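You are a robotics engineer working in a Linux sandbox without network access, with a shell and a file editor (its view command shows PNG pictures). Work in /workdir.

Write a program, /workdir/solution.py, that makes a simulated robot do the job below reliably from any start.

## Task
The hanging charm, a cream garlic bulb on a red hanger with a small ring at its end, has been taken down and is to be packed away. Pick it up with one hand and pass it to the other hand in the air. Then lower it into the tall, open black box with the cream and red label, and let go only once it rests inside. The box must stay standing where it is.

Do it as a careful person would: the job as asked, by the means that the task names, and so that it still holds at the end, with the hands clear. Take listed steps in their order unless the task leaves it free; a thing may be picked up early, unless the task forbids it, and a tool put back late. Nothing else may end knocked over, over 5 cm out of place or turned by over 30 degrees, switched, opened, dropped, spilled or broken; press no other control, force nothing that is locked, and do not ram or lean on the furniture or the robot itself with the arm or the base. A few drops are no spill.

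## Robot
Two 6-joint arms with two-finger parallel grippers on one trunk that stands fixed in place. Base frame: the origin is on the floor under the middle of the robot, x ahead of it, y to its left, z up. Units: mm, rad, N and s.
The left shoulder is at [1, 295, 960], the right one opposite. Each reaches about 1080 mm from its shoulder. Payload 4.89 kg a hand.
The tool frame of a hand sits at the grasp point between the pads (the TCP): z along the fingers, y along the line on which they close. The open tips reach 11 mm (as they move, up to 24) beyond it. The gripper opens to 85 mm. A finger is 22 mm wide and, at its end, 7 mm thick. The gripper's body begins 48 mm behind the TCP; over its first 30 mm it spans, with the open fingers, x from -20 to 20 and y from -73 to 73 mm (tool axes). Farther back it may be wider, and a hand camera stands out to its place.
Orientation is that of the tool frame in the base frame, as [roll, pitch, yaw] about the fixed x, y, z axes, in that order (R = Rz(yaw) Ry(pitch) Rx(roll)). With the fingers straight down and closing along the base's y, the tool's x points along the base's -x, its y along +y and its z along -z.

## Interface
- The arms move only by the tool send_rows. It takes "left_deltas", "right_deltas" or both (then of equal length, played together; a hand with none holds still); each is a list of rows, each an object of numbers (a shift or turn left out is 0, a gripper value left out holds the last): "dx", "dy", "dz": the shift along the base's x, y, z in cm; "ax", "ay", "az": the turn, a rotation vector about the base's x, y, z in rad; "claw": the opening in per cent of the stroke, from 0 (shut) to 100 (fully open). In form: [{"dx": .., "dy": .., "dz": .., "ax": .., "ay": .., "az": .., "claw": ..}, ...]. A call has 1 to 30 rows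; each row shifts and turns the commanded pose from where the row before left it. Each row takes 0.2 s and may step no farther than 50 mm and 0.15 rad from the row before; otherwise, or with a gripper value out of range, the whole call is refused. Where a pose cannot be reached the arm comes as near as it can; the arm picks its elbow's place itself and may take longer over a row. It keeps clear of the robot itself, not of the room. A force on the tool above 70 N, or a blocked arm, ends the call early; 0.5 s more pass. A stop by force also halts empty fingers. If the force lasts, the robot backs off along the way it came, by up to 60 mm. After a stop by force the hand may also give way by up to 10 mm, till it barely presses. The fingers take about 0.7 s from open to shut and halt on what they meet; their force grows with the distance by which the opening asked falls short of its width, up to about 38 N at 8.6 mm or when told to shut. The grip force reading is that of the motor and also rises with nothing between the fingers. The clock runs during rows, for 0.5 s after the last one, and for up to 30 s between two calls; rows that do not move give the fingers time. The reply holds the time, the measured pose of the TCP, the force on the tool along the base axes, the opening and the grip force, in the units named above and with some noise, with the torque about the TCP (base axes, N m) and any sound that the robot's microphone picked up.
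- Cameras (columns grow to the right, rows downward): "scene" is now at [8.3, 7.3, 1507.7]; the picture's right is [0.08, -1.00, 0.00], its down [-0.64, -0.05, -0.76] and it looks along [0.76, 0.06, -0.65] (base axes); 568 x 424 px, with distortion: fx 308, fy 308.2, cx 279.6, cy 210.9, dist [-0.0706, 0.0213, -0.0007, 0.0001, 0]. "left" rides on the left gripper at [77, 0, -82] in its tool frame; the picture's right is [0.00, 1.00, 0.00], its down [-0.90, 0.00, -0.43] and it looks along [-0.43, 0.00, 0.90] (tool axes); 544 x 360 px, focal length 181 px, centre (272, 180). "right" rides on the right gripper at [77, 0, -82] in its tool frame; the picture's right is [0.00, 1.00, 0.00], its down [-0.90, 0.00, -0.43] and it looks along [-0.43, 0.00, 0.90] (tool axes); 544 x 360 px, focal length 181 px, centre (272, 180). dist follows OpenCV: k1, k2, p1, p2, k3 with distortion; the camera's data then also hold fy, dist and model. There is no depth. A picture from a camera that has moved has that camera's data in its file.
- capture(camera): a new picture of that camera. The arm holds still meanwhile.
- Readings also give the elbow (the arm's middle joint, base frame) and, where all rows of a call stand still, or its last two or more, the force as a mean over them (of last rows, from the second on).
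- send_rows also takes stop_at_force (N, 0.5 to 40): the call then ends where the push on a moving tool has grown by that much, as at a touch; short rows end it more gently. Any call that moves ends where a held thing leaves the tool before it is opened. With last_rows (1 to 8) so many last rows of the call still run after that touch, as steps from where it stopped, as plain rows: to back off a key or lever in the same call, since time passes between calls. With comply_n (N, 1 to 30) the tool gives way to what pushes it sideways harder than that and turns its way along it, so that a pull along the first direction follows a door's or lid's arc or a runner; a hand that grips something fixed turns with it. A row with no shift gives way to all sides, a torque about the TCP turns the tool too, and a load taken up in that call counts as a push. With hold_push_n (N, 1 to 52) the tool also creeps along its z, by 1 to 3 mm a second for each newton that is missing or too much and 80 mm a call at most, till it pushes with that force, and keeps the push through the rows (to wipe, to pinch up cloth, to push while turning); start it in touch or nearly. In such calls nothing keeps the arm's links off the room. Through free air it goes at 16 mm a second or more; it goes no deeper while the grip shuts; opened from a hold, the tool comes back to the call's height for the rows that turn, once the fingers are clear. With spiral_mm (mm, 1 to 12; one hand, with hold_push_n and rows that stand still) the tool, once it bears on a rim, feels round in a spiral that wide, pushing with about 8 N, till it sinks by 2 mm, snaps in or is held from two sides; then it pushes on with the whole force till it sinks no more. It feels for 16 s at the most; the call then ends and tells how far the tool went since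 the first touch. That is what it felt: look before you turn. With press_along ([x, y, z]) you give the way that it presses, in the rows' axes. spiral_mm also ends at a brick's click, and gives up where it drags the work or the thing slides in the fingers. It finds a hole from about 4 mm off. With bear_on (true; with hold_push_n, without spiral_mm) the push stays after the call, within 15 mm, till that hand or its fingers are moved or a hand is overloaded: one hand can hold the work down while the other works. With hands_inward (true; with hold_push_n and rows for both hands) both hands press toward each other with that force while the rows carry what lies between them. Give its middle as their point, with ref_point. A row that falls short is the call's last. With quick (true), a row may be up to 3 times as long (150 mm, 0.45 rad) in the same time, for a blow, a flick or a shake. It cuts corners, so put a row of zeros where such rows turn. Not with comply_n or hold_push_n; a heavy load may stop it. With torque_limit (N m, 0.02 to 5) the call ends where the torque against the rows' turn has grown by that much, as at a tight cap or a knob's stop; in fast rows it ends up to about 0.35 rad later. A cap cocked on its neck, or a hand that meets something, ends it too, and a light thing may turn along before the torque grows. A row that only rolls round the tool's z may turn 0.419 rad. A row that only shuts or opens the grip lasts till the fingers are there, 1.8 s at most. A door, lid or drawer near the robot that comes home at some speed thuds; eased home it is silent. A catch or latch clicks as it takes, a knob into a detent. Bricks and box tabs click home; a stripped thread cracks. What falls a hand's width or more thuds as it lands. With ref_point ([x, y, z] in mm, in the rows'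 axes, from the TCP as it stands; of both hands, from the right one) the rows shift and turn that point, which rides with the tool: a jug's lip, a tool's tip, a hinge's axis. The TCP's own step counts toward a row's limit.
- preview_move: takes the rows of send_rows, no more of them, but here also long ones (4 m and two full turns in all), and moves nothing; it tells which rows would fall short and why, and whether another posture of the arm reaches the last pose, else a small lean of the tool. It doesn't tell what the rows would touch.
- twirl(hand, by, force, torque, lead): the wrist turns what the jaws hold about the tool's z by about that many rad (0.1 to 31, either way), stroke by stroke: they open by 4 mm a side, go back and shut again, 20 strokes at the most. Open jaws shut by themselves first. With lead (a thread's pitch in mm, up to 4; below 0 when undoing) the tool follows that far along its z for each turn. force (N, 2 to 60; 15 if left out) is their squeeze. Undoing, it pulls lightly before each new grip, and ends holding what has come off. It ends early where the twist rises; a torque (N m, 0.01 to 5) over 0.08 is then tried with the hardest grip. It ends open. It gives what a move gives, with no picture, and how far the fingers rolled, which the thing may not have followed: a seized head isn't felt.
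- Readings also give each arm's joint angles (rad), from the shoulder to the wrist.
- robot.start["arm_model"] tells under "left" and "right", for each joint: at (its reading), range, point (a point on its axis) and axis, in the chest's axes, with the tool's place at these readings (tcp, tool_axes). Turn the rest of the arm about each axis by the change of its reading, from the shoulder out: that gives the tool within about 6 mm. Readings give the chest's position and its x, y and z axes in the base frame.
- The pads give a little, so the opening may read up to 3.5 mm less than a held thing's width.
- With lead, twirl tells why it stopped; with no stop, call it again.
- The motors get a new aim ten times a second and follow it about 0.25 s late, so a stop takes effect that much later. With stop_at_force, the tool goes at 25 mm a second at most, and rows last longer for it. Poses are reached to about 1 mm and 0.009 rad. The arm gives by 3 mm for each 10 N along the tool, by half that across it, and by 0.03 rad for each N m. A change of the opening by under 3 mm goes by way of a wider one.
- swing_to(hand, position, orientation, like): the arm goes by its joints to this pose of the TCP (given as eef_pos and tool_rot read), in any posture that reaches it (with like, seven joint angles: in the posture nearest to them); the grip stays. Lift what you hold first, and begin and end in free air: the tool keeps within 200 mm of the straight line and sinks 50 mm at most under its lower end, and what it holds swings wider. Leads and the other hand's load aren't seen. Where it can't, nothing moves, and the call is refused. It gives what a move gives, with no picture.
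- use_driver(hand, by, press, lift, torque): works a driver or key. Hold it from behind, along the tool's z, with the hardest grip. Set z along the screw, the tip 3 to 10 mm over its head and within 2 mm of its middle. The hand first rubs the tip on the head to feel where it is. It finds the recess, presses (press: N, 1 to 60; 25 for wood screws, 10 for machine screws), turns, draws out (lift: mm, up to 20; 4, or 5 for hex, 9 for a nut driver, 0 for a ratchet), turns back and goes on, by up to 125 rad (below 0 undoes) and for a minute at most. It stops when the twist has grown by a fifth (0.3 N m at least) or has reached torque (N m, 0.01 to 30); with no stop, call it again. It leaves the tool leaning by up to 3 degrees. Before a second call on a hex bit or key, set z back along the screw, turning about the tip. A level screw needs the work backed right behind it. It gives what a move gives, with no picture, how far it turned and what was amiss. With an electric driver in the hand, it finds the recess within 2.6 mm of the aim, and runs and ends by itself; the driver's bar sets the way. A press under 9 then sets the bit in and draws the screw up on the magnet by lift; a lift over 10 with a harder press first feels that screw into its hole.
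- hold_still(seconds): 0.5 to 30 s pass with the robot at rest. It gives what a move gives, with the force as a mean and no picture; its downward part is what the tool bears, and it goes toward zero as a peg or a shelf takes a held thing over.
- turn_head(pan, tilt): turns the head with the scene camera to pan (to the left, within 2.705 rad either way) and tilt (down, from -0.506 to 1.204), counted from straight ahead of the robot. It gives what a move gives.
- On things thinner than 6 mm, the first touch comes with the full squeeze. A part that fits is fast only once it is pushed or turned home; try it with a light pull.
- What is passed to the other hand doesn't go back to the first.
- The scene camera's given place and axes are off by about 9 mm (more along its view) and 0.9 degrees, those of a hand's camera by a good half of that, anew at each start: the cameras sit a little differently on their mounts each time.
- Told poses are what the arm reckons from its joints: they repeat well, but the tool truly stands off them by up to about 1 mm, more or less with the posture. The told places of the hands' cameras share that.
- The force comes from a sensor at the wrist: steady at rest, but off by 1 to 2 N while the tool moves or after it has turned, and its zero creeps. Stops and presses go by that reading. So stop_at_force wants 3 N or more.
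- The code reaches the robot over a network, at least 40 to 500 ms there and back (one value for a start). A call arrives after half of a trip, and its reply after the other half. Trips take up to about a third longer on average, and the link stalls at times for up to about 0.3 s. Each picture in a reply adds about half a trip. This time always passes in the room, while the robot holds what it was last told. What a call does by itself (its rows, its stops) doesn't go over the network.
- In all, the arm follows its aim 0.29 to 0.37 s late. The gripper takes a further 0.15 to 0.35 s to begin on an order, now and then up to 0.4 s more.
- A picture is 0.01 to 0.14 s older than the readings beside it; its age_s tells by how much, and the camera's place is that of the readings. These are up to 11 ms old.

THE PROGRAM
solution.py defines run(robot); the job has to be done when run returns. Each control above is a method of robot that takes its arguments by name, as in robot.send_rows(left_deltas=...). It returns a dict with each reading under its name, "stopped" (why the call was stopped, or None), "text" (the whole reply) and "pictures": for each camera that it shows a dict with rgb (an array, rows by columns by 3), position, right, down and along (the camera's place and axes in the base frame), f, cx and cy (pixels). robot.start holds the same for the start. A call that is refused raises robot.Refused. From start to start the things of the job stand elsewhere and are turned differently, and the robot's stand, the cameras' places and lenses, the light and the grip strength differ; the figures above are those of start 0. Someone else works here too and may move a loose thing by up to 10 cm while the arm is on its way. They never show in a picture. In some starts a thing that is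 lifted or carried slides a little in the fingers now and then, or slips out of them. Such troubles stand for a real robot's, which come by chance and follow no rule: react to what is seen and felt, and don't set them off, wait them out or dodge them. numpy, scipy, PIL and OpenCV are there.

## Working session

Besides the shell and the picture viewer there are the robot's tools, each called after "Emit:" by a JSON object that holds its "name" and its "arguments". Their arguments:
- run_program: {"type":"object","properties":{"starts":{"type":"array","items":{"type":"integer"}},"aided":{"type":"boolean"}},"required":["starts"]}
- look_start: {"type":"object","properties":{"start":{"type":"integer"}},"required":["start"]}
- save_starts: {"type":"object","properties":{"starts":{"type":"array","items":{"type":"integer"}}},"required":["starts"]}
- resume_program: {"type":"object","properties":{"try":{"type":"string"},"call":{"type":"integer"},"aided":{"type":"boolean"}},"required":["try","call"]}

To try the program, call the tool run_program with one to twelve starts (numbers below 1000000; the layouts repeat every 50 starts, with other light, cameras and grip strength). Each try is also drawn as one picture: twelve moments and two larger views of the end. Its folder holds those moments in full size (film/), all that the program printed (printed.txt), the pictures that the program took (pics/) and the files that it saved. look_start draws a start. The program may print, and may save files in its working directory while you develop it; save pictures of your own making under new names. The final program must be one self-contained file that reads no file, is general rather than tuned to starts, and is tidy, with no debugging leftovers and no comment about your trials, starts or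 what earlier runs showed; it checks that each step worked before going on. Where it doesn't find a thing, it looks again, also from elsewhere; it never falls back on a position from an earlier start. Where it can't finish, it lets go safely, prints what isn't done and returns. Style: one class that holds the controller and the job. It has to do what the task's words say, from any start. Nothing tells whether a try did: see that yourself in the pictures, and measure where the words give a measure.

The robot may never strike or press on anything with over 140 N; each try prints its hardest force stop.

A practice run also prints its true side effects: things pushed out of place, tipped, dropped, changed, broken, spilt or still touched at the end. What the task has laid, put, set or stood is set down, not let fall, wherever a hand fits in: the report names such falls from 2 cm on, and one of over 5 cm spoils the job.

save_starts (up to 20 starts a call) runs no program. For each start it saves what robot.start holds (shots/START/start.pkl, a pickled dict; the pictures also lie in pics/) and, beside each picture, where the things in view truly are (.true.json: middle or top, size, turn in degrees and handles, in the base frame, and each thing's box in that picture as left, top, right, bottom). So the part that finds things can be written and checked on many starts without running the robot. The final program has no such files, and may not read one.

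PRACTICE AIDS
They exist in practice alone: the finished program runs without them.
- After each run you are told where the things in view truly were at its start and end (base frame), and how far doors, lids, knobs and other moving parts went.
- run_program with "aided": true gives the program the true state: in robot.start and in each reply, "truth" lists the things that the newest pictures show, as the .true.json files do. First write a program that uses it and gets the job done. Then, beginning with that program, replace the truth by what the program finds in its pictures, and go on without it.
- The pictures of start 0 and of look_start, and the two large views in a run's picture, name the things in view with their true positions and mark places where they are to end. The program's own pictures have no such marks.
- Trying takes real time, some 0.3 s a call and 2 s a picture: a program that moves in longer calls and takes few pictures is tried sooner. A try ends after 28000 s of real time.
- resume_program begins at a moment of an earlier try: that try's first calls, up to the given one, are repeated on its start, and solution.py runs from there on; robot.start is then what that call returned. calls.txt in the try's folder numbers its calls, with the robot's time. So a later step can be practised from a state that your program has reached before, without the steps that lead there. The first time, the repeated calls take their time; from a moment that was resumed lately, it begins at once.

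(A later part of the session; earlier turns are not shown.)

Emit:
{"name": "run_program", "arguments": {"starts": [990310,328761,475212,602563,13914,751165,229416,886867,544018,107269]}}

```text
start 990310: the program ran to its end; ended at 102 s after 41 calls; force stops 0; side effects: none; picture: runs/020_start990310/film.png
truly, at the start (base frame, mm): garlic charm middle [880.0, 46.0, 955.0], turned -167.0 degrees; recipe box middle [865.0, -227.0, 1002.0], turned 156.0 degrees
truly, at the end (base frame, mm): garlic charm middle [880.0, -233.0, 1014.0], turned 140.0 degrees; recipe box middle [865.0, -227.0, 1002.0], turned 156.0 degrees
truly, parts that move: kitchen scale tare button slides from 0 (shut) to 2 (open) mm: -0 at the start, -0 to -0 on the way, -0 at the end; utensil drawer slides from 0 (shut) to 360 (open) mm: 0 at the start, 0 to 0 on the way, 0 at the end
Done: the charm was passed to the other hand and stands in the box.

start 328761: the program ran to its end; ended at 127 s after 45 calls; force stops 0; side effects: none; picture: runs/020_start328761/film.png
truly, at the start (base frame, mm): garlic charm middle [880.0, 96.0, 955.0], turned -167.0 degrees; recipe box middle [903.0, -312.0, 1002.0], turned -76.0 degrees
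truly, at the end (base frame, mm): garlic charm middle [908.0, -319.0, 1012.0], turned -172.0 degrees; recipe box middle [903.0, -312.0, 1002.0], turned -76.0 degrees
truly, parts that move: utensil drawer slides from 0 (shut) to 360 (open) mm: 0 at the start, 0 to 0 on the way, 0 at the end; kitchen scale tare button slides from 0 (shut) to 2 (open) mm: -0 at the start, -0 to -0 on the way, -0 at the end; cutlery drawer slides from 0 (shut) to 360 (open) mm: 0 at the start, 0 to 0 on the way, 0 at the end
Setback: the hands are not lined up for the pass
Done: the charm was passed to the other hand and stands in the box.

start 475212: the program ran to its end; ended at 109 s after 41 calls; force stops 0; side effects: none; picture: runs/020_start475212/film.png
truly, at the start (base frame, mm): garlic charm middle [880.0, 96.0, 955.0], turned -167.0 degrees; recipe box middle [873.0, -254.0, 1002.0], turned 180.0 degrees
truly, at the end (base frame, mm): garlic charm middle [874.0, -256.0, 1014.0], turned -172.0 degrees; recipe box middle [873.0, -254.0, 1002.0], turned 180.0 degrees
truly, parts that move: utensil drawer slides from 0 (shut) to 360 (open) mm: 0 at the start, 0 to 0 on the way, 0 at the end; kitchen scale tare button slides from 0 (shut) to 2 (open) mm: -0 at the start, -0 to -0 on the way, -0 at the end; cutlery drawer slides from 0 (shut) to 360 (open) mm: 0 at the start, 0 to 0 on the way, 0 at the end
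Done: the charm was passed to the other hand and stands in the box.

start 602563: the program ran to its end; ended at 111 s after 45 calls; force stops 0; side effects: none; picture: runs/020_start602563/film.png
truly, at the start (base frame, mm): garlic charm middle [930.0, 96.0, 955.0], turned -167.0 degrees; recipe box middle [918.0, -82.0, 1002.0], turned 79.0 degrees
truly, at the end (base frame, mm): garlic charm middle [943.0, -70.0, 1014.0], turned -127.0 degrees; recipe box middle [918.0, -82.0, 1002.0], turned 79.0 degrees
truly, parts that move: utensil drawer slides from 0 (shut) to 360 (open) mm: 0 at the start, 0 to 0 on the way, 0 at the end; kitchen scale tare button slides from 0 (shut) to 2 (open) mm: -0 at the start, -0 to -0 on the way, -0 at the end
Done: the charm was passed to the other hand and stands in the box.

start 13914: the program ran to its end; ended at 101 s after 41 calls; force stops 0; side effects: none; picture: runs/020_start13914/film.png
truly, at the start (base frame, mm): garlic charm middle [930.0, 46.0, 955.0], turned -167.0 degrees; recipe box middle [855.0, -293.0, 1002.0], turned -59.0 degrees
truly, at the end (base frame, mm): garlic charm middle [873.0, -285.0, 1014.0], turned 126.0 degrees; recipe box middle [855.0, -293.0, 1002.0], turned -59.0 degrees
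truly, parts that move: kitchen scale tare button slides from 0 (shut) to 2 (open) mm: -0 at the start, -0 to -0 on the way, -0 at the end; utensil drawer slides from 0 (shut) to 360 (open) mm: 0 at the start, 0 to 0 on the way, 0 at the end; cutlery drawer slides from 0 (shut) to 360 (open) mm: 0 at the start, 0 to 0 on the way, 0 at the end
Done: the charm was passed to the other hand and stands in the box.

start 751165: the program ran to its end; ended at 108 s after 41 calls; force stops 0; side effects: none; picture: runs/020_start751165/film.png
truly, at the start (base frame, mm): garlic charm middle [930.0, 146.0, 955.0], turned -167.0 degrees; recipe box middle [838.0, -131.0, 1002.0], turned -92.0 degrees
truly, at the end (base frame, mm): garlic charm middle [847.0, -140.0, 1012.0], turned -178.0 degrees; recipe box middle [838.0, -131.0, 1002.0], turned -92.0 degrees
truly, parts that move: utensil drawer slides from 0 (shut) to 360 (open) mm: 0 at the start, 0 to 0 on the way, 0 at the end; kitchen scale tare button slides from 0 (shut) to 2 (open) mm: -0 at the start, -0 to -0 on the way, -0 at the end
Done: the charm was passed to the other hand and stands in the box.

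start 229416: the program ran to its end; ended at 100 s after 41 calls; force stops 0; side effects: none; picture: runs/020_start229416/film.png
truly, at the start (base frame, mm): garlic charm middle [880.0, 146.0, 955.0], turned -167.0 degrees; recipe box middle [868.0, -215.0, 1002.0], turned 164.0 degrees
truly, at the end (base frame, mm): garlic charm middle [878.0, -217.0, 1014.0], turned 148.0 degrees; recipe box middle [868.0, -215.0, 1002.0], turned 164.0 degrees
truly, parts that move: utensil drawer slides from 0 (shut) to 360 (open) mm: 0 at the start, 0 to 0 on the way, 0 at the end; kitchen scale tare button slides from 0 (shut) to 2 (open) mm: -0 at the start, -0 to -0 on the way, -0 at the end; cutlery drawer slides from 0 (shut) to 360 (open) mm: 0 at the start, 0 to 0 on the way, 0 at the end
Done: the charm was passed to the other hand and stands in the box.

start 886867: the program ran to its end; ended at 125 s after 44 calls; force stops 0; side effects: none; picture: runs/020_start886867/film.png
truly, at the start (base frame, mm): garlic charm middle [930.0, 46.0, 955.0], turned -167.0 degrees; recipe box middle [865.0, -106.0, 1002.0], turned -19.0 degrees
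truly, at the end (base frame, mm): garlic charm middle [870.0, -112.0, 1014.0], turned 103.0 degrees; recipe box middle [865.0, -106.0, 1002.0], turned -19.0 degrees
truly, parts that move: kitchen scale tare button slides from 0 (shut) to 2 (open) mm: -0 at the start, -0 to -0 on the way, -0 at the end; utensil drawer slides from 0 (shut) to 360 (open) mm: 0 at the start, 0 to 0 on the way, 0 at the end
Done: the charm was passed to the other hand and stands in the box.

start 544018: the program ran to its end; ended at 112 s after 48 calls; force stops 0; side effects: none; picture: runs/020_start544018/film.png
truly, at the start (base frame, mm): garlic charm middle [880.0, 96.0, 955.0], turned -167.0 degrees; recipe box middle [788.0, -221.0, 1002.0], turned 22.0 degrees
truly, at the end (base frame, mm): garlic charm middle [795.0, -221.0, 1014.0], turned 140.0 degrees; recipe box middle [788.0, -221.0, 1002.0], turned 22.0 degrees
truly, parts that move: kitchen scale tare button slides from 0 (shut) to 2 (open) mm: -0 at the start, -0 to -0 on the way, -0 at the end; utensil drawer slides from 0 (shut) to 360 (open) mm: 0 at the start, 0 to 0 on the way, 0 at the end
Setback: the hands are not lined up for the pass
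Done: the charm was passed to the other hand and stands in the box.

start 107269: the program ran to its end; ended at 127 s after 48 calls; force stops 0; side effects: none; picture: runs/020_start107269/film.png
truly, at the start (base frame, mm): garlic charm middle [880.0, 146.0, 955.0], turned -167.0 degrees; recipe box middle [785.0, -177.0, 1002.0], turned 45.0 degrees
truly, at the end (base frame, mm): garlic charm middle [783.0, -190.0, 1013.0], turned 130.0 degrees; recipe box middle [785.0, -177.0, 1002.0], turned 45.0 degrees
truly, parts that move: utensil drawer slides from 0 (shut) to 360 (open) mm: 0 at the start, 0 to 0 on the way, 0 at the end; kitchen scale tare button slides from 0 (shut) to 2 (open) mm: -0 at the start, -0 to -0 on the way, -0 at the end; cutlery drawer slides from 0 (shut) to 360 (open) mm: 0 at the start, 0 to 0 on the way, 0 at the end
Setback: the hands are not lined up for the pass
Done: the charm was passed to the other hand and stands in the box.
```

```bash
cd /workdir/runs; md5sum ../solution.py 01[6-9]_*/solution.py 020_*/solution.py | cut -c1-32 | sort | uniq -c; cat 01[6-9]_*/printed.txt 020_*/printed.txt | sort | uniq -c; python3 - <<'E'
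import json,glob,cv2,numpy as np
ds=sorted(glob.glob('01[6-9]_*')+glob.glob('020_*'))
t=[]
for d in ds:
    f=sorted(glob.glob(d+'/pics/*_right.png'))[-2]
    c=cv2.resize(cv2.imread(f)[75:235,192:352],(150,150),interpolation=cv2.INTER_AREA)
    c=(255*(c/255.)**0.7).astype(np.uint8)
    cv2.putText(c,d[9:],(3,14),0,0.45,(0,255,0),1)
    t.append(c)
cv2.imwrite('/workdir/dev/end50.png',np.vstack([np.hstack(t[k:k+10]) for k in range(0,50,10)]))
rows=[]
for d in ('019_start56659','020_start328761','020_start544018','020_start107269'):
    fs=sorted(glob.glob(d+'/pics/*_left.png'))[5:9]
    t=[]
    for f in fs:
        c=cv2.resize(cv2.imread(f)[60:300,172:372],(240,288),interpolation=cv2.INTER_CUBIC)
        cv2.putText(c,d[9:]+' '+f[-12:-4],(5,20),0,0.5,(0,255,0),1)
        t.append(c)
    rows.append(np.hstack(t))
cv2.imwrite('/workdir/dev/pass4b.png',np.vstack(rows))
E
```

```text
     51 7e0334359ce4d58c2c8352f42a2be5bb
     50 Done: the charm was passed to the other hand and stands in the box.
      8 Setback: the hands are not lined up for the pass
```

View /workdir/dev/end50.png

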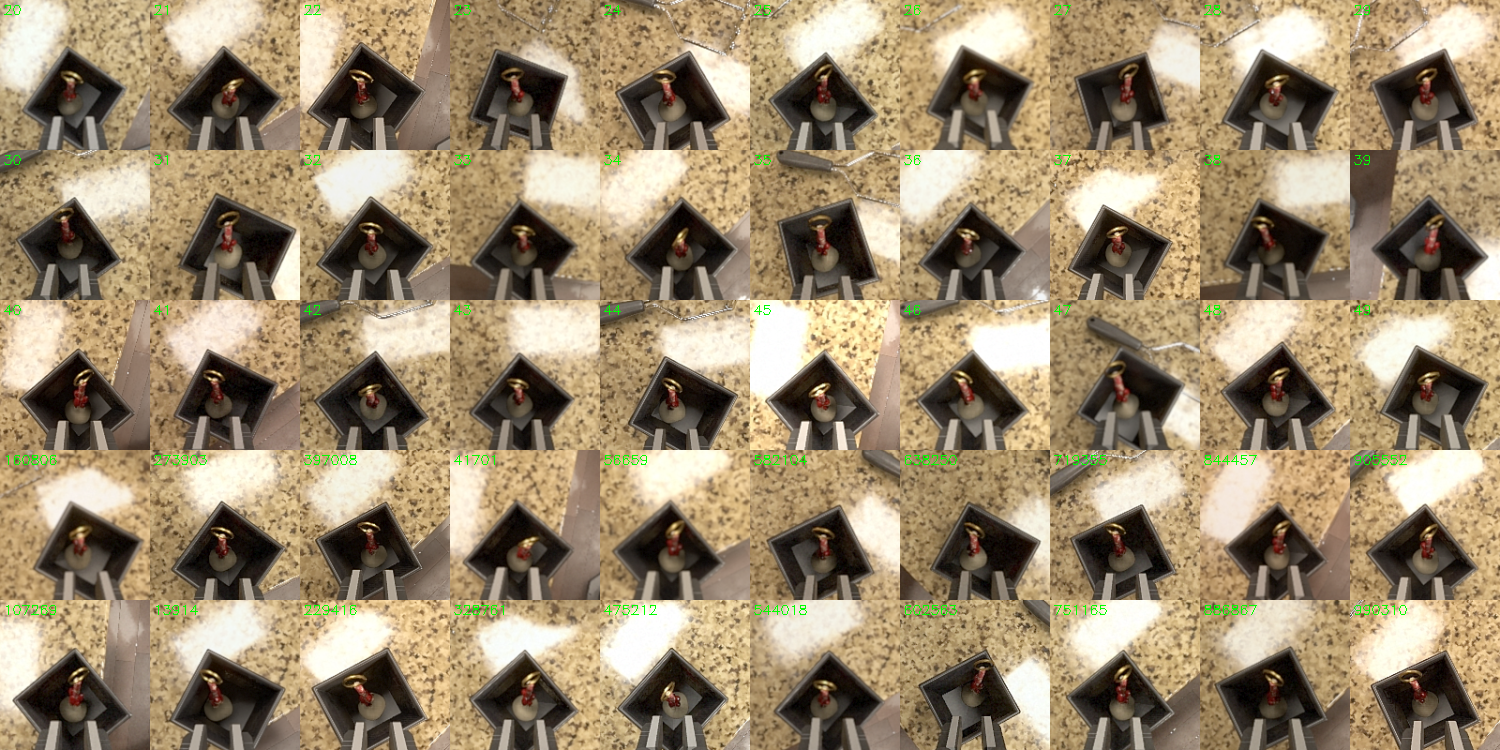

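View /workdir/dev/pass4b.png

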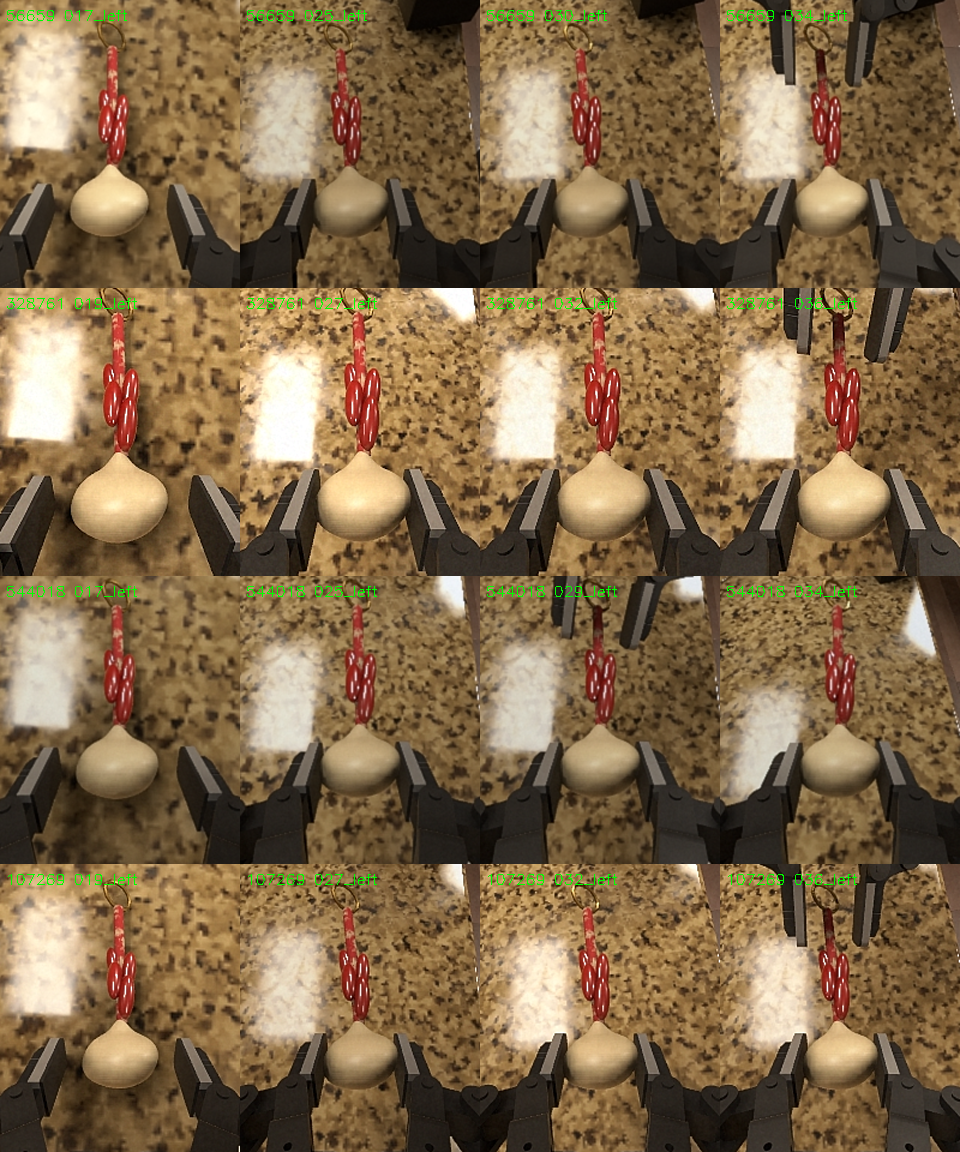

